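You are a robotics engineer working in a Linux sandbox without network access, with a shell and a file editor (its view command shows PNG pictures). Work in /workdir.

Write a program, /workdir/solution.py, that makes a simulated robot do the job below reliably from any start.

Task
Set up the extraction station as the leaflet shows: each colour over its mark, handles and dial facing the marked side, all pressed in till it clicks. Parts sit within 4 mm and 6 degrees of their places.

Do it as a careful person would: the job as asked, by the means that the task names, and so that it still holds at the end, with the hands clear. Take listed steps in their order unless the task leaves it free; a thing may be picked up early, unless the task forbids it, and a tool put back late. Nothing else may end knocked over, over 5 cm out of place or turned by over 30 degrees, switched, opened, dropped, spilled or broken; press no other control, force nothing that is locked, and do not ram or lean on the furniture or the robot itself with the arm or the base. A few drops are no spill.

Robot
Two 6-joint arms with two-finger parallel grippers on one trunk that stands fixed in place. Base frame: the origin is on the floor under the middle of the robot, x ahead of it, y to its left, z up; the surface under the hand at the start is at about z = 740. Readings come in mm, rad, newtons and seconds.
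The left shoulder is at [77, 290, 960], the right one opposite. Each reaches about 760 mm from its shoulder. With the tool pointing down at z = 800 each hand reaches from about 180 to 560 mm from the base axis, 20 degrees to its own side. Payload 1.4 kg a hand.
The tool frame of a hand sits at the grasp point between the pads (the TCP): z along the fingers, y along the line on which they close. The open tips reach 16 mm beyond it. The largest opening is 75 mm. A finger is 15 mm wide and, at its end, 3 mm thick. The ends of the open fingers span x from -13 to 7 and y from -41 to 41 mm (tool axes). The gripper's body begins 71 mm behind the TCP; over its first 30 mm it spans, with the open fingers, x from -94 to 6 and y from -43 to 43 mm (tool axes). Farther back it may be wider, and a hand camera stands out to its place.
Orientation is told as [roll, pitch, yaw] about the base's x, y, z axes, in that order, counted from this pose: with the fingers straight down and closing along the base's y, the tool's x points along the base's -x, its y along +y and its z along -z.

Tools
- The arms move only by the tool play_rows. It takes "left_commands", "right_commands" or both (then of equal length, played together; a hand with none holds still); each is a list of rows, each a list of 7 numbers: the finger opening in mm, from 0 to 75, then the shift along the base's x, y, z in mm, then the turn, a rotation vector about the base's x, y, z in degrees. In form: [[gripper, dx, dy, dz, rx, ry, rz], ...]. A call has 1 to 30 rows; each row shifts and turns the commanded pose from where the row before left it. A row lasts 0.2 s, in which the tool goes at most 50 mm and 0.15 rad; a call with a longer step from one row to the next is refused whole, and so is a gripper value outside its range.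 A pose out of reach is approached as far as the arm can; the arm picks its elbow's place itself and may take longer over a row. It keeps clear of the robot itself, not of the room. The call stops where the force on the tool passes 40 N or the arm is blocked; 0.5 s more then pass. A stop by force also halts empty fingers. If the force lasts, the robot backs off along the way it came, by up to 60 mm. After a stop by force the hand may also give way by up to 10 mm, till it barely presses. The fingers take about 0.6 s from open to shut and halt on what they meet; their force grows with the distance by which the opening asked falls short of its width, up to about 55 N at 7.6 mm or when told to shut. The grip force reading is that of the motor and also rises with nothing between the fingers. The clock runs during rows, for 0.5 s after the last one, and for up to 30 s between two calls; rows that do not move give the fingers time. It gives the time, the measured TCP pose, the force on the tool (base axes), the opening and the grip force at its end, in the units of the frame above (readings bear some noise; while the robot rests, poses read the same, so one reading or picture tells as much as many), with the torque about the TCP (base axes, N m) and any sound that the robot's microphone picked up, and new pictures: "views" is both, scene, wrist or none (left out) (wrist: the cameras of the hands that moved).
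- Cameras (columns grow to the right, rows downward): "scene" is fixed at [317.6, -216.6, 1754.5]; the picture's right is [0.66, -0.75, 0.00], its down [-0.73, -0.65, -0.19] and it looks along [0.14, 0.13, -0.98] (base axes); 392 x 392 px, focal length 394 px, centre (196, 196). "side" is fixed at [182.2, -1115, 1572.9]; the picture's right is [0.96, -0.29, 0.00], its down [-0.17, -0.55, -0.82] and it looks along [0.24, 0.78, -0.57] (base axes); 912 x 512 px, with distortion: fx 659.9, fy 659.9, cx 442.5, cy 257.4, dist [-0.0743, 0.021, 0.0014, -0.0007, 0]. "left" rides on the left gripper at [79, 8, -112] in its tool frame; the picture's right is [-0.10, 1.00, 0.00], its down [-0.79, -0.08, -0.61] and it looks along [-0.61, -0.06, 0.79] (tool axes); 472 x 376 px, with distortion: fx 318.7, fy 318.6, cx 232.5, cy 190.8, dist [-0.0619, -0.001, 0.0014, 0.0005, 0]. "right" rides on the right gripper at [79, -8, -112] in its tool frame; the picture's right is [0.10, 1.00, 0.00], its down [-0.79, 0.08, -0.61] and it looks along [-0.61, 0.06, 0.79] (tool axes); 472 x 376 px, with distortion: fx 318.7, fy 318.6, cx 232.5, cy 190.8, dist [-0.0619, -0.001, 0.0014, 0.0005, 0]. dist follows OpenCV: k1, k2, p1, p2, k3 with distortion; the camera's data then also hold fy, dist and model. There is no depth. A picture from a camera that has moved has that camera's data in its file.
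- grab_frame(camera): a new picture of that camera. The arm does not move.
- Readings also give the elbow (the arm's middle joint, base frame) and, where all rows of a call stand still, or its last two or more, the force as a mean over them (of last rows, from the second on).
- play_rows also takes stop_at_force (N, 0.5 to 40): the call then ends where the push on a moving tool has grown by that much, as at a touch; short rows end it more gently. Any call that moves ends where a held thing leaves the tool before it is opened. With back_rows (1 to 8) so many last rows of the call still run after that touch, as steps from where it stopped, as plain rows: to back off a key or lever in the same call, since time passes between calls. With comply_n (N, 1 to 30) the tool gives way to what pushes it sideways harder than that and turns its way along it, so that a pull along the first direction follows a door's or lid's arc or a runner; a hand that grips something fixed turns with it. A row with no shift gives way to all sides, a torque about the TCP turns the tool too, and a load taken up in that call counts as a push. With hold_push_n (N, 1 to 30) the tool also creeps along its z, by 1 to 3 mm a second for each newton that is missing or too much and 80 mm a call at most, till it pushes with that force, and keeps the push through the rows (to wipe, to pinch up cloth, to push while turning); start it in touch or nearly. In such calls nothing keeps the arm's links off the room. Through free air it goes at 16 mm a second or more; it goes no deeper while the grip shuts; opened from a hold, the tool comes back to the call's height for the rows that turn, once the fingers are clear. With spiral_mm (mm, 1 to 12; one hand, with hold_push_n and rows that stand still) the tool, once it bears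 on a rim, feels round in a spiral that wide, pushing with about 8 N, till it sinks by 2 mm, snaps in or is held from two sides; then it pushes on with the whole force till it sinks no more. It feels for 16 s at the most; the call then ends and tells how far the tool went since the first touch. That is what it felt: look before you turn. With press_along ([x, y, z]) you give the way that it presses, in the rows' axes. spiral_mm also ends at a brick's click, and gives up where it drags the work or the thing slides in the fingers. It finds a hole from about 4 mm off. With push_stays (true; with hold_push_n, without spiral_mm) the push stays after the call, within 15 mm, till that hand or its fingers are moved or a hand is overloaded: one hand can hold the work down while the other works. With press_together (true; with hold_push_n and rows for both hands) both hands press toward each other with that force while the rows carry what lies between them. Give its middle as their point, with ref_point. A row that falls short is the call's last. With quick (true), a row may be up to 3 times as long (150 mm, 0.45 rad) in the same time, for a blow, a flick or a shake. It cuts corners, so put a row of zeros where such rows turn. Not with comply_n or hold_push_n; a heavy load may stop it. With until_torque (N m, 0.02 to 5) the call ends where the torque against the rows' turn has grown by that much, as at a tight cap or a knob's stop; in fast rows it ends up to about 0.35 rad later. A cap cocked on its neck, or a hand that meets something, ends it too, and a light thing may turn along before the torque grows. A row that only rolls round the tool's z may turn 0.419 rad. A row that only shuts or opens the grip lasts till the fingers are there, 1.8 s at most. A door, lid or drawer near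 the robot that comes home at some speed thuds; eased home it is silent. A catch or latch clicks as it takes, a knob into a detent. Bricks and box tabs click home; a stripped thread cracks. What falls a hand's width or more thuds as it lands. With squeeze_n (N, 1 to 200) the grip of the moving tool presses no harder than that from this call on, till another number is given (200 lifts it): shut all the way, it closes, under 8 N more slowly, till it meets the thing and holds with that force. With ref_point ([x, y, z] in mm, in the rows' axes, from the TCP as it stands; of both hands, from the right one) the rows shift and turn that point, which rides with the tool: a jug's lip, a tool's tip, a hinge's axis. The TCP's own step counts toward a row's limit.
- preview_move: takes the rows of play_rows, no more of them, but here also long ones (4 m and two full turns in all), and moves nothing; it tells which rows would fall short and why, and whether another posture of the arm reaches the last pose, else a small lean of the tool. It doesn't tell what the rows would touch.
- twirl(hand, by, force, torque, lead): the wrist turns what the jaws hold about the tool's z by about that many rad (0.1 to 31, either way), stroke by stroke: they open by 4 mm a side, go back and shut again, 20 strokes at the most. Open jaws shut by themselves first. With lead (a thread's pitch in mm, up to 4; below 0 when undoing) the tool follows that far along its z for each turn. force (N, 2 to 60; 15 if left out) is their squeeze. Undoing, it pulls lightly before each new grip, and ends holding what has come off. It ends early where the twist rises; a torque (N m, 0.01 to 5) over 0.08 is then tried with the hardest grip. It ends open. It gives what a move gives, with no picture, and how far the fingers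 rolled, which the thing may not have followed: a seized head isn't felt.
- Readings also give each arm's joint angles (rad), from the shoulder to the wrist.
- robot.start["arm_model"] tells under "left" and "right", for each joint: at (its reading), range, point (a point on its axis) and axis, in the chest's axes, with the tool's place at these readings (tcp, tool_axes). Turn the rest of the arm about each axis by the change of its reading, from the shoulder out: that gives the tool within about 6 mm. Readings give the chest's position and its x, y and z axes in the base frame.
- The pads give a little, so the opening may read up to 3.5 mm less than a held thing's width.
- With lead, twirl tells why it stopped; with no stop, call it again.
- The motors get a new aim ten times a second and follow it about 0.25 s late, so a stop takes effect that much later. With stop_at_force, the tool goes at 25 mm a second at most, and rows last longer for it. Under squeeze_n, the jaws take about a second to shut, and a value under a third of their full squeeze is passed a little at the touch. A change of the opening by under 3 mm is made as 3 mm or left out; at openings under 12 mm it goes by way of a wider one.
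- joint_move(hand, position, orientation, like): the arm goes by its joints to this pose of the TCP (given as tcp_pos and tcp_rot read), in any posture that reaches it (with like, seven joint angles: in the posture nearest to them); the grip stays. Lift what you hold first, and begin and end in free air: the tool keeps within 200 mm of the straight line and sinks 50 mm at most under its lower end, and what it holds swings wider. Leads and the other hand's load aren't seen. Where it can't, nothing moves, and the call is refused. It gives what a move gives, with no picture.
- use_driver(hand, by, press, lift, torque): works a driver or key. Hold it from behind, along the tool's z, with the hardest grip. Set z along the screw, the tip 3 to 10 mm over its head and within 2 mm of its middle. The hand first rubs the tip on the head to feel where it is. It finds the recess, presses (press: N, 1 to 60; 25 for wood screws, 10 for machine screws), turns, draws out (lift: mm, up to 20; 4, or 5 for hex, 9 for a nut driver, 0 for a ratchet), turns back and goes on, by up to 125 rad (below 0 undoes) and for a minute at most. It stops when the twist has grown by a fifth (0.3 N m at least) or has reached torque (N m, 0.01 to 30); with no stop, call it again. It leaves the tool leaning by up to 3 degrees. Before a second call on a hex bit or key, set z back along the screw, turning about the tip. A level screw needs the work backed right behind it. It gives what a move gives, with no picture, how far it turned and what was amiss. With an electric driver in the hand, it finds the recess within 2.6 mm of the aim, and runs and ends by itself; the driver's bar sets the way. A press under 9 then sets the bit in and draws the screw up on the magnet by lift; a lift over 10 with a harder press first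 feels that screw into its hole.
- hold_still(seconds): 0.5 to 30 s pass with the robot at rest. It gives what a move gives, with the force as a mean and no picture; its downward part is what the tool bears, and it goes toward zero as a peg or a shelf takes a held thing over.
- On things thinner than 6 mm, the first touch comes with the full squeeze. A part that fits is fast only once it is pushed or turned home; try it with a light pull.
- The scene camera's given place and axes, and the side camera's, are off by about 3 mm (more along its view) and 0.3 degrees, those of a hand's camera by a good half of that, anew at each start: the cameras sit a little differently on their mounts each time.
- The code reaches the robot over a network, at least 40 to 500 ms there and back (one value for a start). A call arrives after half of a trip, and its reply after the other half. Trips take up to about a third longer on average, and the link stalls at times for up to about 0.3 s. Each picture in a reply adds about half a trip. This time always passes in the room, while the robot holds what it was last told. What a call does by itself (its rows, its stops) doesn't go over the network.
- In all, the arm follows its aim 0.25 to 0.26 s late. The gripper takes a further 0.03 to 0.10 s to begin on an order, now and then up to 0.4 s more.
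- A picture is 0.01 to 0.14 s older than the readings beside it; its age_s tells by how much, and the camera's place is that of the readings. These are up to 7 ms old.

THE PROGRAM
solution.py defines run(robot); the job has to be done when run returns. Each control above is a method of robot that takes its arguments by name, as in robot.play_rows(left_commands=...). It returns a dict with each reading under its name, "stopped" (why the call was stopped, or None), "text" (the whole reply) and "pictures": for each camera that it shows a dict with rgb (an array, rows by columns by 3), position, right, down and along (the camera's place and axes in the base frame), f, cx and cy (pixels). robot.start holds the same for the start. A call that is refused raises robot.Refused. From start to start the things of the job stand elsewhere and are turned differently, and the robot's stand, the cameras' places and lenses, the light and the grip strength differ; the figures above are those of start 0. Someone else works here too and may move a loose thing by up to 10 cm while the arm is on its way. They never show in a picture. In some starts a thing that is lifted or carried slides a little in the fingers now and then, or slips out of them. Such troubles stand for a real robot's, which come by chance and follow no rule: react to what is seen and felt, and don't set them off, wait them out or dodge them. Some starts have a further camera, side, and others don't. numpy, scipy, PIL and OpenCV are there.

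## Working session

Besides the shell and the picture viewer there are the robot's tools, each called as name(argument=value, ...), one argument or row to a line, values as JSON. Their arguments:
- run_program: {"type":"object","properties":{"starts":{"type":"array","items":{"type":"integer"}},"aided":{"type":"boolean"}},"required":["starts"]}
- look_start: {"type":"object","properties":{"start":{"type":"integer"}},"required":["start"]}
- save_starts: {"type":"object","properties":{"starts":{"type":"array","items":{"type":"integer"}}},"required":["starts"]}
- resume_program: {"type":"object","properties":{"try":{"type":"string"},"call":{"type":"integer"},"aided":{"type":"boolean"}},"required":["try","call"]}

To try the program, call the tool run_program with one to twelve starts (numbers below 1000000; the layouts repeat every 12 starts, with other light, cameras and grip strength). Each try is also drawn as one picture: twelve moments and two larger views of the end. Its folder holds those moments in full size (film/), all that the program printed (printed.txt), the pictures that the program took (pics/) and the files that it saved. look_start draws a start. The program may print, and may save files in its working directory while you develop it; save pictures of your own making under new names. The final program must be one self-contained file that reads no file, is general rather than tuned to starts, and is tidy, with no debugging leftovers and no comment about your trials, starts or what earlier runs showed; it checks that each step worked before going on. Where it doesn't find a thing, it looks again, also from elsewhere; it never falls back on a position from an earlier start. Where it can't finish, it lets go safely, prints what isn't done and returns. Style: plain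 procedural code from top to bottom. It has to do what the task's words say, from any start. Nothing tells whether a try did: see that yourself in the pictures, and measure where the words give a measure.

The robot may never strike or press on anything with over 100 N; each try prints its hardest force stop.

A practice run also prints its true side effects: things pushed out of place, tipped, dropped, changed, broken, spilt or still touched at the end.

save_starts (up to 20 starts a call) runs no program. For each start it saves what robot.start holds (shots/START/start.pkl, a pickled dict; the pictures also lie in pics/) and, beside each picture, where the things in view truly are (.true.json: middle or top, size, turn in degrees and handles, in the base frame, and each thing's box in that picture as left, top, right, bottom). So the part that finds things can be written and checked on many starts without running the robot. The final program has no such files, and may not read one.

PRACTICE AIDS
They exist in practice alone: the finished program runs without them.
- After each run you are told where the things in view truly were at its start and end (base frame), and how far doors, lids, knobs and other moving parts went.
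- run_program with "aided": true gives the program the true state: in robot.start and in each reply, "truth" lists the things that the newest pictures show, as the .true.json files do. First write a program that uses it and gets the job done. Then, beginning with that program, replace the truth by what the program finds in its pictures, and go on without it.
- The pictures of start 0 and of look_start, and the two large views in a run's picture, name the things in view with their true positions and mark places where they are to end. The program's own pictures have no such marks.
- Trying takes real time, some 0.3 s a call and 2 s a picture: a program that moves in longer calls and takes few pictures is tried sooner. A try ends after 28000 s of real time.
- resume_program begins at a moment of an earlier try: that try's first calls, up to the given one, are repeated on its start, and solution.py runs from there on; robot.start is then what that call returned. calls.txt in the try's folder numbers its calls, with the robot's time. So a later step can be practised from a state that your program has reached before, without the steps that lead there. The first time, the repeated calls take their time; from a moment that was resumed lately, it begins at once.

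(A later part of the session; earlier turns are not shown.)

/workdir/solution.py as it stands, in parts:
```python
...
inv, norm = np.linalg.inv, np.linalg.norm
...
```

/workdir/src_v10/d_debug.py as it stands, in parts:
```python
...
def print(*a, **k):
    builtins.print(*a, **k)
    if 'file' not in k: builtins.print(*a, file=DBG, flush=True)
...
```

run_program(
  starts=[90,91,92,93,94,95,96,97,98,99,101,112],
)

```text
start 90: the program ran to its end; ended at 499 s after 321 calls; force stops 0; side effects: none; picture: runs/041_start90/film.png
truly, at the start (base frame, mm): vacuum tank middle [583.0, -127.0, 786.0], turned -89.0 degrees; collecting rack middle [456.0, -295.0, 780.0], turned -112.0 degrees; tank top middle [715.0, -328.0, 758.0], turned -100.0 degrees; red fraction tube middle [521.0, 85.0, 789.0], turned -98.0 degrees; yellow fraction tube middle [515.0, 41.0, 789.0], turned -98.0 degrees; blue fraction tube middle [527.0, 128.0, 789.0], turned -98.0 degrees; vacuum gauge middle [564.0, 79.0, 788.0], turned -98.0 degrees; red stopcock middle [423.0, 54.0, 775.0], turned -98.0 degrees; red sorbent cartridge middle [471.0, 47.0, 777.0], turned -98.0 degrees; yellow stopcock middle [435.0, 141.0, 775.0], turned -98.0 degrees; yellow sorbent cartridge middle [477.0, 91.0, 777.0], turned -98.0 degrees; blue stopcock middle [429.0, 97.0, 775.0], turned -98.0 degrees; blue sorbent cartridge middle [483.0, 134.0, 777.0], turned -98.0 degrees; cartridge stand middle [499.0, 88.0, 753.0], turned -98.0 degrees; knurled ring nut middle [540.0, 219.0, 765.0], turned -90.0 degrees; stator middle [530.0, 297.0, 751.0], turned -90.0 degrees
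truly, at the end (base frame, mm): vacuum tank middle [390.0, -113.0, 786.0], turned -157.0 degrees; collecting rack middle [398.0, -111.0, 786.0], turned -157.0 degrees; tank top middle [399.0, -110.0, 838.0], turned -157.0 degrees; red fraction tube middle [442.0, -93.0, 787.0], turned -157.0 degrees; yellow fraction tube middle [398.0, -112.0, 787.0], turned -157.0 degrees; blue fraction tube middle [353.0, -130.0, 787.0], turned -157.0 degrees; vacuum gauge middle [294.0, -153.0, 814.0], turned -158.0 degrees; red stopcock middle [442.0, -87.0, 867.0], turned -157.0 degrees; red sorbent cartridge middle [444.0, -91.0, 909.0], turned -152.0 degrees; yellow stopcock middle [398.0, -106.0, 867.0], turned -158.0 degrees; yellow sorbent cartridge middle [399.0, -110.0, 909.0], turned -155.0 degrees; blue stopcock middle [353.0, -124.0, 867.0], turned -156.0 degrees; blue sorbent cartridge middle [355.0, -128.0, 909.0], turned -155.0 degrees; cartridge stand middle [499.0, 88.0, 753.0], turned -97.0 degrees; knurled ring nut middle [540.0, 219.0, 765.0], turned -90.0 degrees; stator middle [530.0, 297.0, 751.0], turned -90.0 degrees
The station is set up.

start 91: the program ran to its end; ended at 584 s after 326 calls; force stops 0; side effects: none; picture: runs/041_start91/film.png
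truly, at the start (base frame, mm): vacuum tank middle [509.0, -116.0, 786.0], turned -91.0 degrees; collecting rack middle [410.0, -381.0, 780.0], turned -79.0 degrees; tank top middle [568.0, -390.0, 758.0], turned -91.0 degrees; red fraction tube middle [563.0, 100.0, 789.0], turned -92.0 degrees; yellow fraction tube middle [561.0, 56.0, 789.0], turned -92.0 degrees; blue fraction tube middle [564.0, 144.0, 789.0], turned -92.0 degrees; vacuum gauge middle [607.0, 98.0, 788.0], turned -92.0 degrees; red stopcock middle [469.0, 59.0, 775.0], turned -92.0 degrees; red sorbent cartridge middle [517.0, 57.0, 777.0], turned -92.0 degrees; yellow stopcock middle [472.0, 147.0, 775.0], turned -92.0 degrees; yellow sorbent cartridge middle [519.0, 101.0, 777.0], turned -92.0 degrees; blue stopcock middle [470.0, 103.0, 775.0], turned -92.0 degrees; blue sorbent cartridge middle [521.0, 145.0, 777.0], turned -92.0 degrees; stator middle [430.0, 297.0, 751.0], turned -90.0 degrees; stator ring middle [488.0, 635.0, 753.0], turned -90.0 degrees; knurled ring nut middle [440.0, 219.0, 765.0], turned -90.0 degrees
truly, at the end (base frame, mm): vacuum tank middle [394.0, -109.0, 786.0], turned -157.0 degrees; collecting rack middle [402.0, -106.0, 786.0], turned -157.0 degrees; tank top middle [403.0, -106.0, 838.0], turned -157.0 degrees; red fraction tube middle [446.0, -88.0, 787.0], turned -157.0 degrees; yellow fraction tube middle [402.0, -107.0, 787.0], turned -156.0 degrees; blue fraction tube middle [358.0, -125.0, 787.0], turned -157.0 degrees; vacuum gauge middle [298.0, -149.0, 814.0], turned -159.0 degrees; red stopcock middle [446.0, -83.0, 867.0], turned -158.0 degrees; red sorbent cartridge middle [448.0, -87.0, 909.0], turned -155.0 degrees; yellow stopcock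 middle [402.0, -102.0, 867.0], turned -157.0 degrees; yellow sorbent cartridge middle [403.0, -106.0, 909.0], turned -160.0 degrees; blue stopcock middle [357.0, -120.0, 867.0], turned -157.0 degrees; blue sorbent cartridge middle [359.0, -124.0, 909.0], turned -161.0 degrees; stator middle [430.0, 297.0, 751.0], turned -90.0 degrees; cartridge stand middle [541.0, 105.0, 753.0], turned -93.0 degrees; waste vial middle [565.0, 250.0, 764.0], turned -90.0 degrees
The station is set up.

start 92: the program ran to its end; ended at 499 s after 307 calls; force stops 0; side effects: none; picture: runs/041_start92/film.png
truly, at the start (base frame, mm): vacuum tank middle [575.0, -135.0, 786.0], turned -66.0 degrees; collecting rack middle [429.0, -352.0, 780.0], turned -89.0 degrees; tank top middle [648.0, -390.0, 758.0], turned -78.0 degrees; red fraction tube middle [504.0, 84.0, 789.0], turned -104.0 degrees; yellow fraction tube middle [493.0, 42.0, 789.0], turned -104.0 degrees; blue fraction tube middle [515.0, 127.0, 789.0], turned -104.0 degrees; vacuum gauge middle [547.0, 73.0, 788.0], turned -104.0 degrees; red stopcock middle [404.0, 65.0, 775.0], turned -104.0 degrees; red sorbent cartridge middle [451.0, 53.0, 777.0], turned -104.0 degrees; yellow stopcock middle [426.0, 150.0, 775.0], turned -104.0 degrees; yellow sorbent cartridge middle [462.0, 95.0, 777.0], turned -104.0 degrees; blue stopcock middle [415.0, 107.0, 775.0], turned -104.0 degrees; blue sorbent cartridge middle [473.0, 138.0, 777.0], turned -104.0 degrees; cartridge stand middle [483.0, 90.0, 753.0], turned -104.0 degrees; knurled ring nut middle [490.0, 219.0, 765.0], turned -90.0 degrees; stator middle [480.0, 297.0, 751.0], turned -90.0 degrees
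truly, at the end (base frame, mm): vacuum tank middle [391.0, -100.0, 786.0], turned -160.0 degrees; collecting rack middle [397.0, -97.0, 786.0], turned -159.0 degrees; tank top middle [400.0, -98.0, 838.0], turned -160.0 degrees; red fraction tube middle [443.0, -79.0, 787.0], turned -160.0 degrees; yellow fraction tube middle [398.0, -96.0, 787.0], turned -160.0 degrees; blue fraction tube middle [353.0, -114.0, 787.0], turned -160.0 degrees; vacuum gauge middle [293.0, -136.0, 814.0], turned -160.0 degrees; red stopcock middle [444.0, -77.0, 867.0], turned -159.0 degrees; red sorbent cartridge middle [445.0, -81.0, 909.0], turned -155.0 degrees; yellow stopcock middle [399.0, -93.0, 867.0], turned -159.0 degrees; yellow sorbent cartridge middle [400.0, -98.0, 909.0], turned -158.0 degrees; blue stopcock middle [354.0, -110.0, 867.0], turned -158.0 degrees; blue sorbent cartridge middle [355.0, -114.0, 909.0], turned -159.0 degrees; knurled ring nut middle [490.0, 219.0, 765.0], turned -90.0 degrees; cartridge stand middle [483.0, 93.0, 753.0], turned -106.0 degrees; trap column middle [558.0, 270.0, 747.0], turned -90.0 degrees
The station is set up.

start 93: the program ran to its end; ended at 539 s after 319 calls; force stops 0; side effects: none; picture: runs/041_start93/film.png
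truly, at the start (base frame, mm): vacuum tank middle [612.0, -122.0, 786.0], turned -124.0 degrees; collecting rack middle [432.0, -243.0, 780.0], turned -85.0 degrees; tank top middle [631.0, -380.0, 758.0], turned -102.0 degrees; red fraction tube middle [538.0, 98.0, 789.0], turned -84.0 degrees; yellow fraction tube middle [543.0, 54.0, 789.0], turned -84.0 degrees; blue fraction tube middle [534.0, 142.0, 789.0], turned -84.0 degrees; vacuum gauge middle [582.0, 103.0, 788.0], turned -84.0 degrees; red stopcock middle [451.0, 44.0, 775.0], turned -84.0 degrees; red sorbent cartridge middle [499.0, 50.0, 777.0], turned -84.0 degrees; yellow stopcock middle [442.0, 132.0, 775.0], turned -84.0 degrees; yellow sorbent cartridge middle [494.0, 93.0, 777.0], turned -84.0 degrees; blue stopcock middle [446.0, 88.0, 775.0], turned -84.0 degrees; blue sorbent cartridge middle [490.0, 137.0, 777.0], turned -84.0 degrees; knurled ring nut middle [490.0, 219.0, 765.0], turned -90.0 degrees; cartridge stand middle [516.0, 96.0, 753.0], turned -84.0 degrees; stator middle [480.0, 297.0, 751.0], turned -90.0 degrees
truly, at the end (base frame, mm): vacuum tank middle [393.0, -98.0, 786.0], turned -153.0 degrees; collecting rack middle [400.0, -96.0, 786.0], turned -153.0 degrees; tank top middle [402.0, -95.0, 838.0], turned -153.0 degrees; red fraction tube middle [443.0, -74.0, 787.0], turned -152.0 degrees; yellow fraction tube middle [401.0, -96.0, 787.0], turned -153.0 degrees; blue fraction tube middle [358.0, -118.0, 787.0], turned -155.0 degrees; vacuum gauge middle [300.0, -145.0, 814.0], turned -154.0 degrees; red stopcock middle [443.0, -69.0, 867.0], turned -153.0 degrees; red sorbent cartridge middle [445.0, -73.0, 909.0], turned -152.0 degrees; yellow stopcock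 middle [400.0, -91.0, 867.0], turned -153.0 degrees; yellow sorbent cartridge middle [402.0, -95.0, 909.0], turned -152.0 degrees; blue stopcock middle [357.0, -112.0, 867.0], turned -154.0 degrees; blue sorbent cartridge middle [359.0, -116.0, 909.0], turned -153.0 degrees; knurled ring nut middle [490.0, 219.0, 765.0], turned -90.0 degrees; stator middle [480.0, 297.0, 751.0], turned -90.0 degrees; cartridge stand middle [516.0, 101.0, 753.0], turned -84.0 degrees
The station is set up.

start 94: the program ran to its end; ended at 503 s after 306 calls; force stops 0; side effects: none; picture: runs/041_start94/film.png
truly, at the start (base frame, mm): vacuum tank middle [548.0, -126.0, 786.0], turned -75.0 degrees; collecting rack middle [417.0, -358.0, 780.0], turned -57.0 degrees; tank top middle [612.0, -374.0, 758.0], turned -91.0 degrees; red fraction tube middle [541.0, 93.0, 789.0], turned -87.0 degrees; yellow fraction tube middle [543.0, 49.0, 789.0], turned -87.0 degrees; blue fraction tube middle [539.0, 136.0, 789.0], turned -87.0 degrees; vacuum gauge middle [585.0, 94.0, 788.0], turned -87.0 degrees; red stopcock middle [451.0, 45.0, 775.0], turned -87.0 degrees; red sorbent cartridge middle [499.0, 47.0, 777.0], turned -87.0 degrees; yellow stopcock middle [447.0, 132.0, 775.0], turned -87.0 degrees; yellow sorbent cartridge middle [497.0, 91.0, 777.0], turned -87.0 degrees; blue stopcock middle [449.0, 88.0, 775.0], turned -87.0 degrees; blue sorbent cartridge middle [495.0, 135.0, 777.0], turned -87.0 degrees; knurled ring nut middle [490.0, 219.0, 765.0], turned -90.0 degrees; cartridge stand middle [519.0, 92.0, 753.0], turned -87.0 degrees; stator middle [480.0, 297.0, 751.0], turned -90.0 degrees
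truly, at the end (base frame, mm): vacuum tank middle [386.0, -87.0, 786.0], turned -159.0 degrees; collecting rack middle [393.0, -85.0, 786.0], turned -159.0 degrees; tank top middle [395.0, -84.0, 838.0], turned -159.0 degrees; red fraction tube middle [437.0, -67.0, 787.0], turned -158.0 degrees; yellow fraction tube middle [393.0, -85.0, 787.0], turned -159.0 degrees; blue fraction tube middle [348.0, -102.0, 787.0], turned -160.0 degrees; vacuum gauge middle [288.0, -124.0, 814.0], turned -160.0 degrees; red stopcock middle [438.0, -63.0, 867.0], turned -159.0 degrees; red sorbent cartridge middle [440.0, -67.0, 909.0], turned -160.0 degrees; yellow stopcock middle [393.0, -80.0, 867.0], turned -159.0 degrees; yellow sorbent cartridge middle [395.0, -84.0, 909.0], turned -163.0 degrees; blue stopcock middle [348.0, -97.0, 867.0], turned -159.0 degrees; blue sorbent cartridge middle [350.0, -101.0, 909.0], turned -159.0 degrees; knurled ring nut middle [490.0, 219.0, 765.0], turned -90.0 degrees; stator middle [480.0, 297.0, 751.0], turned -90.0 degrees; cartridge stand middle [519.0, 97.0, 753.0], turned -90.0 degrees
The station is set up.

start 95: the program ran to its end; ended at 546 s after 314 calls; force stops 0; side effects: none; picture: runs/041_start95/film.png
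truly, at the start (base frame, mm): vacuum tank middle [532.0, -132.0, 786.0], turned -71.0 degrees; collecting rack middle [364.0, -269.0, 780.0], turned -106.0 degrees; tank top middle [572.0, -376.0, 758.0], turned -91.0 degrees; red fraction tube middle [532.0, 96.0, 789.0], turned -89.0 degrees; yellow fraction tube middle [533.0, 52.0, 789.0], turned -89.0 degrees; blue fraction tube middle [531.0, 140.0, 789.0], turned -89.0 degrees; vacuum gauge middle [576.0, 97.0, 788.0], turned -89.0 degrees; red stopcock middle [440.0, 50.0, 775.0], turned -89.0 degrees; red sorbent cartridge middle [489.0, 51.0, 777.0], turned -89.0 degrees; yellow stopcock middle [438.0, 138.0, 775.0], turned -89.0 degrees; yellow sorbent cartridge middle [488.0, 95.0, 777.0], turned -89.0 degrees; blue stopcock middle [439.0, 94.0, 775.0], turned -89.0 degrees; blue sorbent cartridge middle [487.0, 139.0, 777.0], turned -89.0 degrees; knurled ring nut middle [440.0, 219.0, 765.0], turned -90.0 degrees; stator middle [430.0, 297.0, 751.0], turned -90.0 degrees; trap column middle [508.0, 270.0, 747.0], turned -90.0 degrees
truly, at the end (base frame, mm): vacuum tank middle [398.0, -90.0, 786.0], turned -159.0 degrees; collecting rack middle [405.0, -88.0, 786.0], turned -159.0 degrees; tank top middle [407.0, -88.0, 838.0], turned -159.0 degrees; red fraction tube middle [449.0, -70.0, 787.0], turned -159.0 degrees; yellow fraction tube middle [405.0, -88.0, 787.0], turned -158.0 degrees; blue fraction tube middle [360.0, -105.0, 787.0], turned -173.0 degrees; vacuum gauge middle [300.0, -127.0, 814.0], turned -160.0 degrees; red stopcock middle [450.0, -67.0, 867.0], turned -160.0 degrees; red sorbent cartridge middle [452.0, -71.0, 909.0], turned -159.0 degrees; yellow stopcock middle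 [405.0, -83.0, 867.0], turned -160.0 degrees; yellow sorbent cartridge middle [407.0, -88.0, 909.0], turned -159.0 degrees; blue stopcock middle [360.0, -100.0, 867.0], turned -158.0 degrees; blue sorbent cartridge middle [362.0, -105.0, 909.0], turned -160.0 degrees; knurled ring nut middle [440.0, 219.0, 765.0], turned -90.0 degrees; stator middle [430.0, 297.0, 751.0], turned -90.0 degrees; cartridge stand middle [509.0, 98.0, 753.0], turned -90.0 degrees
The station is set up.

start 96: the program ran to its end; ended at 536 s after 323 calls; force stops 0; side effects: none; picture: runs/041_start96/film.png
truly, at the start (base frame, mm): vacuum tank middle [514.0, -146.0, 786.0], turned -114.0 degrees; collecting rack middle [426.0, -401.0, 780.0], turned -84.0 degrees; tank top middle [576.0, -376.0, 758.0], turned -93.0 degrees; red fraction tube middle [546.0, 90.0, 789.0], turned -96.0 degrees; yellow fraction tube middle [541.0, 46.0, 789.0], turned -96.0 degrees; blue fraction tube middle [551.0, 133.0, 789.0], turned -96.0 degrees; vacuum gauge middle [589.0, 85.0, 788.0], turned -96.0 degrees; red stopcock middle [449.0, 56.0, 775.0], turned -96.0 degrees; red sorbent cartridge middle [497.0, 51.0, 777.0], turned -96.0 degrees; yellow stopcock middle [459.0, 144.0, 775.0], turned -96.0 degrees; yellow sorbent cartridge middle [502.0, 95.0, 777.0], turned -96.0 degrees; blue stopcock middle [454.0, 100.0, 775.0], turned -96.0 degrees; blue sorbent cartridge middle [507.0, 138.0, 777.0], turned -96.0 degrees; knurled ring nut middle [440.0, 219.0, 765.0], turned -90.0 degrees; stator middle [430.0, 297.0, 751.0], turned -90.0 degrees; cartridge stand middle [524.0, 92.0, 753.0], turned -96.0 degrees
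truly, at the end (base frame, mm): vacuum tank middle [388.0, -94.0, 786.0], turned -155.0 degrees; collecting rack middle [396.0, -89.0, 786.0], turned -155.0 degrees; tank top middle [397.0, -90.0, 838.0], turned -155.0 degrees; red fraction tube middle [440.0, -68.0, 787.0], turned -154.0 degrees; yellow fraction tube middle [396.0, -89.0, 787.0], turned -155.0 degrees; blue fraction tube middle [353.0, -109.0, 787.0], turned -155.0 degrees; vacuum gauge middle [293.0, -138.0, 814.0], turned -154.0 degrees; red stopcock middle [439.0, -66.0, 867.0], turned -154.0 degrees; red sorbent cartridge middle [441.0, -70.0, 909.0], turned -154.0 degrees; yellow stopcock middle [395.0, -86.0, 867.0], turned -154.0 degrees; yellow sorbent cartridge middle [397.0, -90.0, 909.0], turned -155.0 degrees; blue stopcock middle [352.0, -107.0, 867.0], turned -155.0 degrees; blue sorbent cartridge middle [354.0, -111.0, 909.0], turned -155.0 degrees; knurled ring nut middle [440.0, 219.0, 765.0], turned -90.0 degrees; stator middle [430.0, 297.0, 751.0], turned -90.0 degrees; trap column middle [508.0, 270.0, 747.0], turned -90.0 degrees
The station is set up.

start 97: the program ran to its end; ended at 612 s after 359 calls; force stops 0; side effects: none; picture: runs/041_start97/film.png
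truly, at the start (base frame, mm): vacuum tank middle [544.0, -114.0, 786.0], turned -80.0 degrees; collecting rack middle [384.0, -359.0, 780.0], turned -78.0 degrees; tank top middle [678.0, -353.0, 758.0], turned -80.0 degrees; red fraction tube middle [486.0, 99.0, 789.0], turned -92.0 degrees; yellow fraction tube middle [484.0, 55.0, 789.0], turned -92.0 degrees; blue fraction tube middle [487.0, 143.0, 789.0], turned -92.0 degrees; vacuum gauge middle [529.0, 97.0, 788.0], turned -92.0 degrees; red stopcock middle [391.0, 58.0, 775.0], turned -92.0 degrees; red sorbent cartridge middle [440.0, 56.0, 777.0], turned -92.0 degrees; yellow stopcock middle [395.0, 146.0, 775.0], turned -92.0 degrees; yellow sorbent cartridge middle [442.0, 100.0, 777.0], turned -92.0 degrees; blue stopcock middle [393.0, 102.0, 775.0], turned -92.0 degrees; blue sorbent cartridge middle [443.0, 144.0, 777.0], turned -92.0 degrees; knurled ring nut middle [440.0, 219.0, 765.0], turned -90.0 degrees; cartridge stand middle [464.0, 99.0, 753.0], turned -92.0 degrees; stator middle [430.0, 297.0, 751.0], turned -90.0 degrees
truly, at the end (base frame, mm): vacuum tank middle [391.0, -103.0, 786.0], turned -159.0 degrees; collecting rack middle [400.0, -99.0, 786.0], turned -160.0 degrees; tank top middle [401.0, -101.0, 838.0], turned -159.0 degrees; red fraction tube middle [445.0, -82.0, 787.0], turned -160.0 degrees; yellow fraction tube middle [400.0, -99.0, 787.0], turned -160.0 degrees; blue fraction tube middle [355.0, -116.0, 787.0], turned -159.0 degrees; vacuum gauge middle [293.0, -140.0, 814.0], turned -159.0 degrees; red stopcock middle [444.0, -80.0, 867.0], turned -159.0 degrees; red sorbent cartridge middle [445.0, -84.0, 909.0], turned -166.0 degrees; yellow stopcock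 middle [399.0, -96.0, 867.0], turned -159.0 degrees; yellow sorbent cartridge middle [401.0, -101.0, 909.0], turned -159.0 degrees; blue stopcock middle [354.0, -113.0, 867.0], turned -159.0 degrees; blue sorbent cartridge middle [356.0, -117.0, 909.0], turned -159.0 degrees; knurled ring nut middle [440.0, 219.0, 765.0], turned -90.0 degrees; cartridge stand middle [464.0, 108.0, 753.0], turned -94.0 degrees; trap column middle [508.0, 270.0, 747.0], turned -90.0 degrees
Trouble with the rack: what the right hand held slipped out.
Trouble with the rack: what the right hand held slipped out.
The station is set up.

start 98: the program ran to its end; ended at 575 s after 333 calls; force stops 0; side effects: none; picture: runs/041_start98/film.png
truly, at the start (base frame, mm): vacuum tank middle [593.0, -121.0, 786.0], turned -111.0 degrees; collecting rack middle [462.0, -369.0, 780.0], turned -65.0 degrees; tank top middle [674.0, -367.0, 758.0], turned -90.0 degrees; red fraction tube middle [495.0, 103.0, 789.0], turned -84.0 degrees; yellow fraction tube middle [500.0, 59.0, 789.0], turned -84.0 degrees; blue fraction tube middle [491.0, 147.0, 789.0], turned -84.0 degrees; vacuum gauge middle [539.0, 107.0, 788.0], turned -84.0 degrees; red stopcock middle [408.0, 50.0, 775.0], turned -84.0 degrees; red sorbent cartridge middle [456.0, 55.0, 777.0], turned -84.0 degrees; yellow stopcock middle [399.0, 137.0, 775.0], turned -84.0 degrees; yellow sorbent cartridge middle [451.0, 98.0, 777.0], turned -84.0 degrees; blue stopcock middle [403.0, 93.0, 775.0], turned -84.0 degrees; blue sorbent cartridge middle [447.0, 142.0, 777.0], turned -84.0 degrees; cartridge stand middle [473.0, 101.0, 753.0], turned -84.0 degrees; knurled ring nut middle [490.0, 219.0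, 765.0], turned -90.0 degrees; stator middle [480.0, 297.0, 751.0], turned -90.0 degrees
truly, at the end (base frame, mm): vacuum tank middle [390.0, -101.0, 786.0], turned -160.0 degrees; collecting rack middle [397.0, -99.0, 786.0], turned -159.0 degrees; tank top middle [399.0, -99.0, 838.0], turned -160.0 degrees; red fraction tube middle [442.0, -81.0, 787.0], turned -160.0 degrees; yellow fraction tube middle [397.0, -99.0, 787.0], turned -159.0 degrees; blue fraction tube middle [353.0, -116.0, 787.0], turned -159.0 degrees; vacuum gauge middle [292.0, -137.0, 814.0], turned -159.0 degrees; red stopcock middle [443.0, -78.0, 867.0], turned -160.0 degrees; red sorbent cartridge middle [444.0, -83.0, 909.0], turned -159.0 degrees; yellow stopcock middle [398.0, -95.0, 867.0], turned -160.0 degrees; yellow sorbent cartridge middle [399.0, -99.0, 909.0], turned -159.0 degrees; blue stopcock middle [352.0, -111.0, 867.0], turned -159.0 degrees; blue sorbent cartridge middle [354.0, -115.0, 909.0], turned -159.0 degrees; knurled ring nut middle [490.0, 219.0, 765.0], turned -90.0 degrees; cartridge stand middle [474.0, 100.0, 753.0], turned -83.0 degrees; stator middle [480.0, 297.0, 751.0], turned -90.0 degrees
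The station is set up.

start 99: the program ran to its end; ended at 509 s after 302 calls; force stops 0; side effects: none; picture: runs/041_start99/film.png
truly, at the start (base frame, mm): vacuum tank middle [528.0, -139.0, 786.0], turned -70.0 degrees; collecting rack middle [438.0, -379.0, 780.0], turned -95.0 degrees; tank top middle [628.0, -372.0, 758.0], turned -76.0 degrees; red fraction tube middle [515.0, 99.0, 789.0], turned -85.0 degrees; yellow fraction tube middle [519.0, 55.0, 789.0], turned -85.0 degrees; blue fraction tube middle [511.0, 143.0, 789.0], turned -85.0 degrees; vacuum gauge middle [559.0, 103.0, 788.0], turned -85.0 degrees; red stopcock middle [427.0, 47.0, 775.0], turned -85.0 degrees; red sorbent cartridge middle [475.0, 51.0, 777.0], turned -85.0 degrees; yellow stopcock middle [419.0, 135.0, 775.0], turned -85.0 degrees; yellow sorbent cartridge middle [471.0, 95.0, 777.0], turned -85.0 degrees; blue stopcock middle [423.0, 91.0, 775.0], turned -85.0 degrees; blue sorbent cartridge middle [467.0, 139.0, 777.0], turned -85.0 degrees; knurled ring nut middle [440.0, 219.0, 765.0], turned -90.0 degrees; stator middle [430.0, 297.0, 751.0], turned -90.0 degrees; cartridge stand middle [493.0, 97.0, 753.0], turned -85.0 degrees
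truly, at the end (base frame, mm): vacuum tank middle [384.0, -92.0, 786.0], turned -157.0 degrees; collecting rack middle [391.0, -88.0, 786.0], turned -158.0 degrees; tank top middle [393.0, -89.0, 838.0], turned -157.0 degrees; red fraction tube middle [435.0, -70.0, 787.0], turned -158.0 degrees; yellow fraction tube middle [391.0, -88.0, 787.0], turned -158.0 degrees; blue fraction tube middle [347.0, -107.0, 787.0], turned -158.0 degrees; vacuum gauge middle [288.0, -132.0, 814.0], turned -158.0 degrees; red stopcock middle [436.0, -66.0, 867.0], turned -158.0 degrees; red sorbent cartridge middle [438.0, -71.0, 909.0], turned -158.0 degrees; yellow stopcock middle [392.0, -85.0, 867.0], turned -156.0 degrees; yellow sorbent cartridge middle [393.0, -89.0, 909.0], turned -157.0 degrees; blue stopcock middle [347.0, -103.0, 867.0], turned -158.0 degrees; blue sorbent cartridge middle [349.0, -107.0, 909.0], turned -158.0 degrees; knurled ring nut middle [440.0, 219.0, 765.0], turned -90.0 degrees; stator middle [430.0, 297.0, 751.0], turned -90.0 degrees; cartridge stand middle [493.0, 102.0, 753.0], turned -86.0 degrees
The station is set up.

start 101: the program ran to its end; ended at 529 s after 317 calls; force stops 0; side effects: none; picture: runs/041_start101/film.png
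truly, at the start (base frame, mm): vacuum tank middle [571.0, -95.0, 786.0], turned -110.0 degrees; collecting rack middle [385.0, -264.0, 780.0], turned -64.0 degrees; tank top middle [606.0, -342.0, 758.0], turned -86.0 degrees; red fraction tube middle [478.0, 137.0, 789.0], turned -88.0 degrees; yellow fraction tube middle [480.0, 93.0, 789.0], turned -88.0 degrees; blue fraction tube middle [477.0, 181.0, 789.0], turned -88.0 degrees; vacuum gauge middle [522.0, 138.0, 788.0], turned -88.0 degrees; red stopcock middle [387.0, 91.0, 775.0], turned -88.0 degrees; red sorbent cartridge middle [436.0, 92.0, 777.0], turned -88.0 degrees; yellow stopcock middle [385.0, 179.0, 775.0], turned -88.0 degrees; yellow sorbent cartridge middle [434.0, 136.0, 777.0], turned -88.0 degrees; blue stopcock middle [386.0, 135.0, 775.0], turned -88.0 degrees; blue sorbent cartridge middle [433.0, 180.0, 777.0], turned -88.0 degrees; knurled ring nut middle [440.0, 269.0, 765.0], turned -90.0 degrees; cartridge stand middle [456.0, 137.0, 753.0], turned -88.0 degrees; stator middle [430.0, 347.0, 751.0], turned -90.0 degrees
truly, at the end (base frame, mm): vacuum tank middle [388.0, -93.0, 786.0], turned -160.0 degrees; collecting rack middle [394.0, -91.0, 786.0], turned -160.0 degrees; tank top middle [397.0, -91.0, 838.0], turned -160.0 degrees; red fraction tube middle [439.0, -74.0, 787.0], turned -160.0 degrees; yellow fraction tube middle [394.0, -91.0, 787.0], turned -160.0 degrees; blue fraction tube middle [349.0, -106.0, 787.0], turned -161.0 degrees; vacuum gauge middle [289.0, -129.0, 814.0], turned -161.0 degrees; red stopcock middle [440.0, -70.0, 867.0], turned -160.0 degrees; red sorbent cartridge middle [442.0, -75.0, 909.0], turned -159.0 degrees; yellow stopcock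 middle [395.0, -87.0, 867.0], turned -160.0 degrees; yellow sorbent cartridge middle [397.0, -91.0, 909.0], turned -160.0 degrees; blue stopcock middle [350.0, -103.0, 867.0], turned -160.0 degrees; blue sorbent cartridge middle [352.0, -107.0, 909.0], turned -159.0 degrees; knurled ring nut middle [440.0, 269.0, 765.0], turned -90.0 degrees; cartridge stand middle [456.0, 142.0, 753.0], turned -90.0 degrees; stator middle [430.0, 347.0, 751.0], turned -90.0 degrees
The station is set up.

start 112: the program ran to its end; ended at 576 s after 318 calls; force stops 0; side effects: none; picture: runs/041_start112/film.png
truly, at the start (base frame, mm): vacuum tank middle [538.0, -139.0, 786.0], turned -92.0 degrees; collecting rack middle [374.0, -381.0, 780.0], turned -122.0 degrees; tank top middle [583.0, -374.0, 758.0], turned -78.0 degrees; red fraction tube middle [560.0, 89.0, 789.0], turned -82.0 degrees; yellow fraction tube middle [566.0, 45.0, 789.0], turned -82.0 degrees; blue fraction tube middle [554.0, 132.0, 789.0], turned -82.0 degrees; vacuum gauge middle [603.0, 95.0, 788.0], turned -82.0 degrees; red stopcock middle [474.0, 33.0, 775.0], turned -82.0 degrees; red sorbent cartridge middle [522.0, 39.0, 777.0], turned -82.0 degrees; yellow stopcock middle [462.0, 120.0, 775.0], turned -82.0 degrees; yellow sorbent cartridge middle [516.0, 83.0, 777.0], turned -82.0 degrees; blue stopcock middle [468.0, 77.0, 775.0], turned -82.0 degrees; blue sorbent cartridge middle [510.0, 127.0, 777.0], turned -82.0 degrees; knurled ring nut middle [440.0, 219.0, 765.0], turned -90.0 degrees; stator middle [430.0, 297.0, 751.0], turned -90.0 degrees; trap column middle [508.0, 270.0, 747.0], turned -90.0 degrees
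truly, at the end (base frame, mm): vacuum tank middle [392.0, -123.0, 786.0], turned -162.0 degrees; collecting rack middle [399.0, -122.0, 786.0], turned -162.0 degrees; tank top middle [402.0, -121.0, 838.0], turned -162.0 degrees; red fraction tube middle [445.0, -107.0, 787.0], turned -162.0 degrees; yellow fraction tube middle [399.0, -122.0, 787.0], turned -164.0 degrees; blue fraction tube middle [354.0, -137.0, 787.0], turned -161.0 degrees; vacuum gauge middle [293.0, -156.0, 814.0], turned -161.0 degrees; red stopcock middle [446.0, -101.0, 867.0], turned -162.0 degrees; red sorbent cartridge middle [447.0, -106.0, 909.0], turned -162.0 degrees; yellow stopcock middle [400.0, -116.0, 867.0], turned -162.0 degrees; yellow sorbent cartridge middle [402.0, -121.0, 909.0], turned -162.0 degrees; blue stopcock middle [355.0, -132.0, 867.0], turned -161.0 degrees; blue sorbent cartridge middle [356.0, -136.0, 909.0], turned -162.0 degrees; knurled ring nut middle [440.0, 219.0, 765.0], turned -90.0 degrees; stator middle [430.0, 297.0, 751.0], turned -90.0 degrees; trap column middle [508.0, 270.0, 747.0], turned -90.0 degrees
The station is set up.
```

```bash
cd /workdir; python3 - <<'EOF'
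import numpy as np
# x,y,yaw of: tank, rack, top, tubes r/y/b, gauge, stopcocks r/y/b, cartridges r/y/b (end truth of run 041)
D={90:"390 -113 -157 398 -111 -157 399 -110 -157 442 -93 -157 398 -112 -157 353 -130 -157 294 -153 -158 442 -87 -157 398 -106 -158 353 -124 -156 444 -91 -152 399 -110 -155 355 -128 -155",
91:"394 -109 -157 402 -106 -157 403 -106 -157 446 -88 -157 402 -107 -156 358 -125 -157 298 -149 -159 446 -83 -158 402 -102 -157 357 -120 -157 448 -87 -155 403 -106 -160 359 -124 -161",
92:"391 -100 -160 397 -97 -159 400 -98 -160 443 -79 -160 398 -96 -160 353 -114 -160 293 -136 -160 444 -77 -159 399 -93 -159 354 -110 -158 445 -81 -155 400 -98 -158 355 -114 -159",
93:"393 -98 -153 400 -96 -153 402 -95 -153 443 -74 -152 401 -96 -153 358 -118 -155 300 -145 -154 443 -69 -153 400 -91 -153 357 -112 -154 445 -73 -152 402 -95 -152 359 -116 -153",
94:"386 -87 -159 393 -85 -159 395 -84 -159 437 -67 -158 393 -85 -159 348 -102 -160 288 -124 -160 438 -63 -159 393 -80 -159 348 -97 -159 440 -67 -160 395 -84 -163 350 -101 -159",
95:"398 -90 -159 405 -88 -159 407 -88 -159 449 -70 -159 405 -88 -158 360 -105 -173 300 -127 -160 450 -67 -160 405 -83 -160 360 -100 -158 452 -71 -159 407 -88 -159 362 -105 -160",
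96:"388 -94 -155 396 -89 -155 397 -90 -155 440 -68 -154 396 -89 -155 353 -109 -155 293 -138 -154 439 -66 -154 395 -86 -154 352 -107 -155 441 -70 -154 397 -90 -155 354 -111 -155",
97:"391 -103 -159 400 -99 -160 401 -101 -159 445 -82 -160 400 -99 -160 355 -116 -159 293 -140 -159 444 -80 -159 399 -96 -159 354 -113 -159 445 -84 -166 401 -101 -159 356 -117 -159",
98:"390 -101 -160 397 -99 -159 399 -99 -160 442 -81 -160 397 -99 -159 353 -116 -159 292 -137 -159 443 -78 -160 398 -95 -160 352 -111 -159 444 -83 -159 399 -99 -159 354 -115 -159",
99:"384 -92 -157 391 -88 -158 393 -89 -157 435 -70 -158 391 -88 -158 347 -107 -158 288 -132 -158 436 -66 -158 392 -85 -156 347 -103 -158 438 -71 -158 393 -89 -157 349 -107 -158",
101:"388 -93 -160 394 -91 -160 397 -91 -160 439 -74 -160 394 -91 -160 349 -106 -161 289 -129 -161 440 -70 -160 395 -87 -160 350 -103 -160 442 -75 -159 397 -91 -160 352 -107 -159",
112:"392 -123 -162 399 -122 -162 402 -121 -162 445 -107 -162 399 -122 -164 354 -137 -161 293 -156 -161 446 -101 -162 400 -116 -162 355 -132 -161 447 -106 -162 402 -121 -162 356 -136 -162"}
want=np.array([(0,0),(0,0),(-48,0),(0,0),(48,0),(113,0),(-48,-4.5),(0,-4.5),(48,-4.5),(-48,0),(0,0),(48,0)])
for s,t in D.items():
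    a=np.array(t.split(),float).reshape(-1,3);y=np.radians(a[0,2]);R=np.array([[np.cos(y),-np.sin(y)],[np.sin(y),np.cos(y)]])
    e=np.linalg.norm((a[1:,:2]-(a[0,:2]-8.5*R[:,0]))@R-want,axis=1);d=abs(a[1:,2]-a[0,2])
    print(s,'worst mm %.1f'%e.max(),'worst turn of rack/top/handles/dial %d'%d[[0,1,5,6,7,8]].max(),'spin of round parts %d'%d[[2,3,4,9,10,11]].max())
EOF
cmp solution.py runs/041_start97/solution.py && echo same file
```

```text
90 worst mm 2.3 worst turn of rack/top/handles/dial 1 spin of round parts 5
91 worst mm 2.0 worst turn of rack/top/handles/dial 2 spin of round parts 4
92 worst mm 2.0 worst turn of rack/top/handles/dial 2 spin of round parts 5
93 worst mm 2.1 worst turn of rack/top/handles/dial 1 spin of round parts 2
94 worst mm 1.8 worst turn of rack/top/handles/dial 1 spin of round parts 4
95 worst mm 1.8 worst turn of rack/top/handles/dial 1 spin of round parts 14
96 worst mm 2.3 worst turn of rack/top/handles/dial 1 spin of round parts 1
97 worst mm 2.4 worst turn of rack/top/handles/dial 1 spin of round parts 7
98 worst mm 1.9 worst turn of rack/top/handles/dial 1 spin of round parts 1
99 worst mm 2.3 worst turn of rack/top/handles/dial 1 spin of round parts 1
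101 worst mm 2.2 worst turn of rack/top/handles/dial 1 spin of round parts 1
112 worst mm 2.2 worst turn of rack/top/handles/dial 1 spin of round parts 2
same file
```

View /workdir/runs/041_start97/film.png

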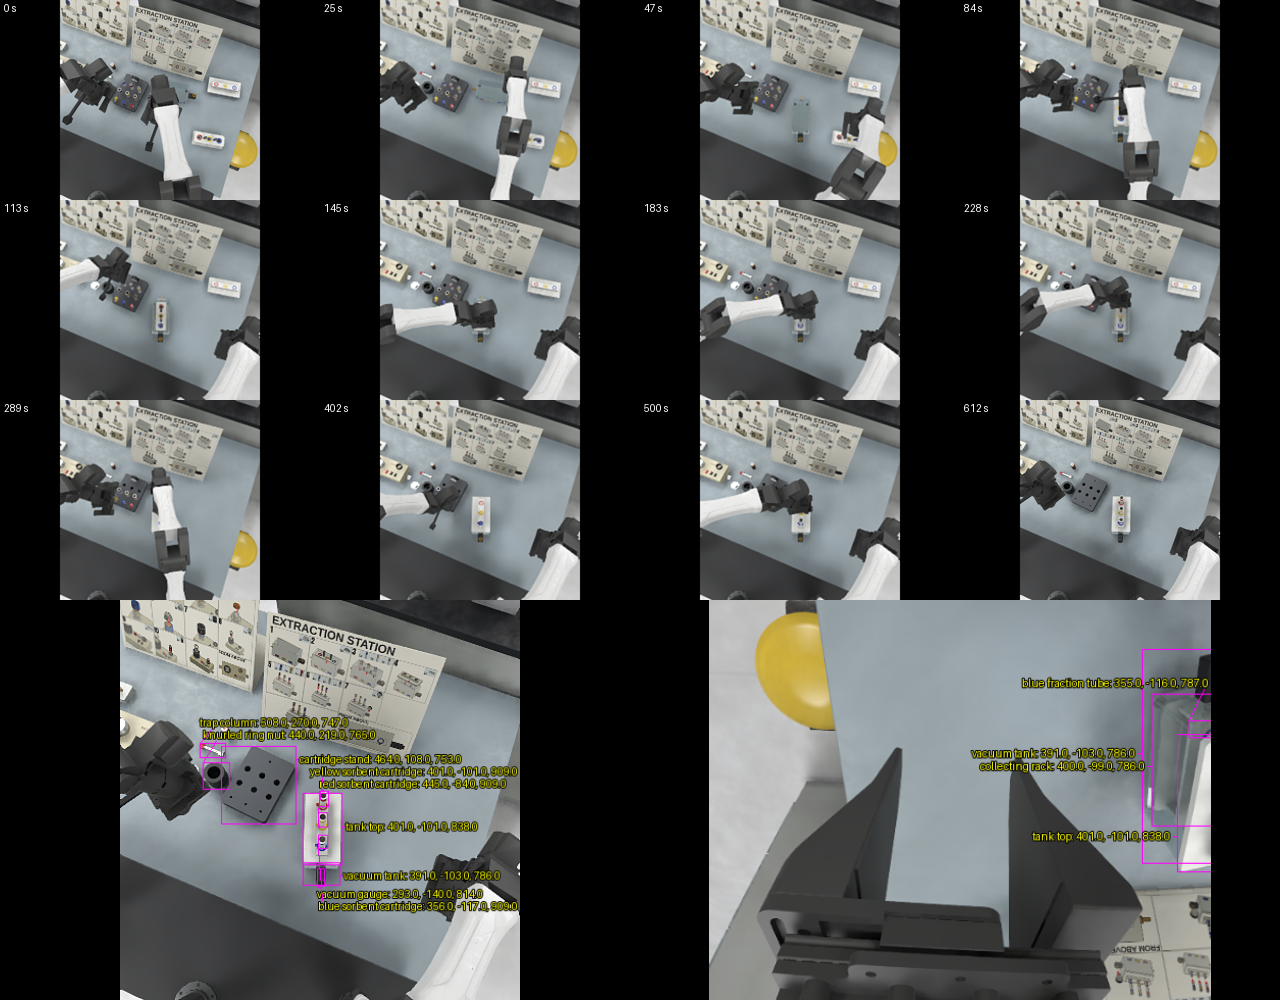

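```bash
cd /workdir && cmp solution.py final_v10.py && echo same && python3 -m py_compile solution.py && echo compiles && wc -l solution.py && grep -nE "truth|open\(|pickle|imread|imwrite|\.save\(" solution.py | head; ls runs | tail -14
```

```text
same
compiles
1382 solution.py
040_start88
040_start89
041_start101
041_start112
041_start90
041_start91
041_start92
041_start93
041_start94
041_start95
041_start96
041_start97
041_start98
041_start99
```

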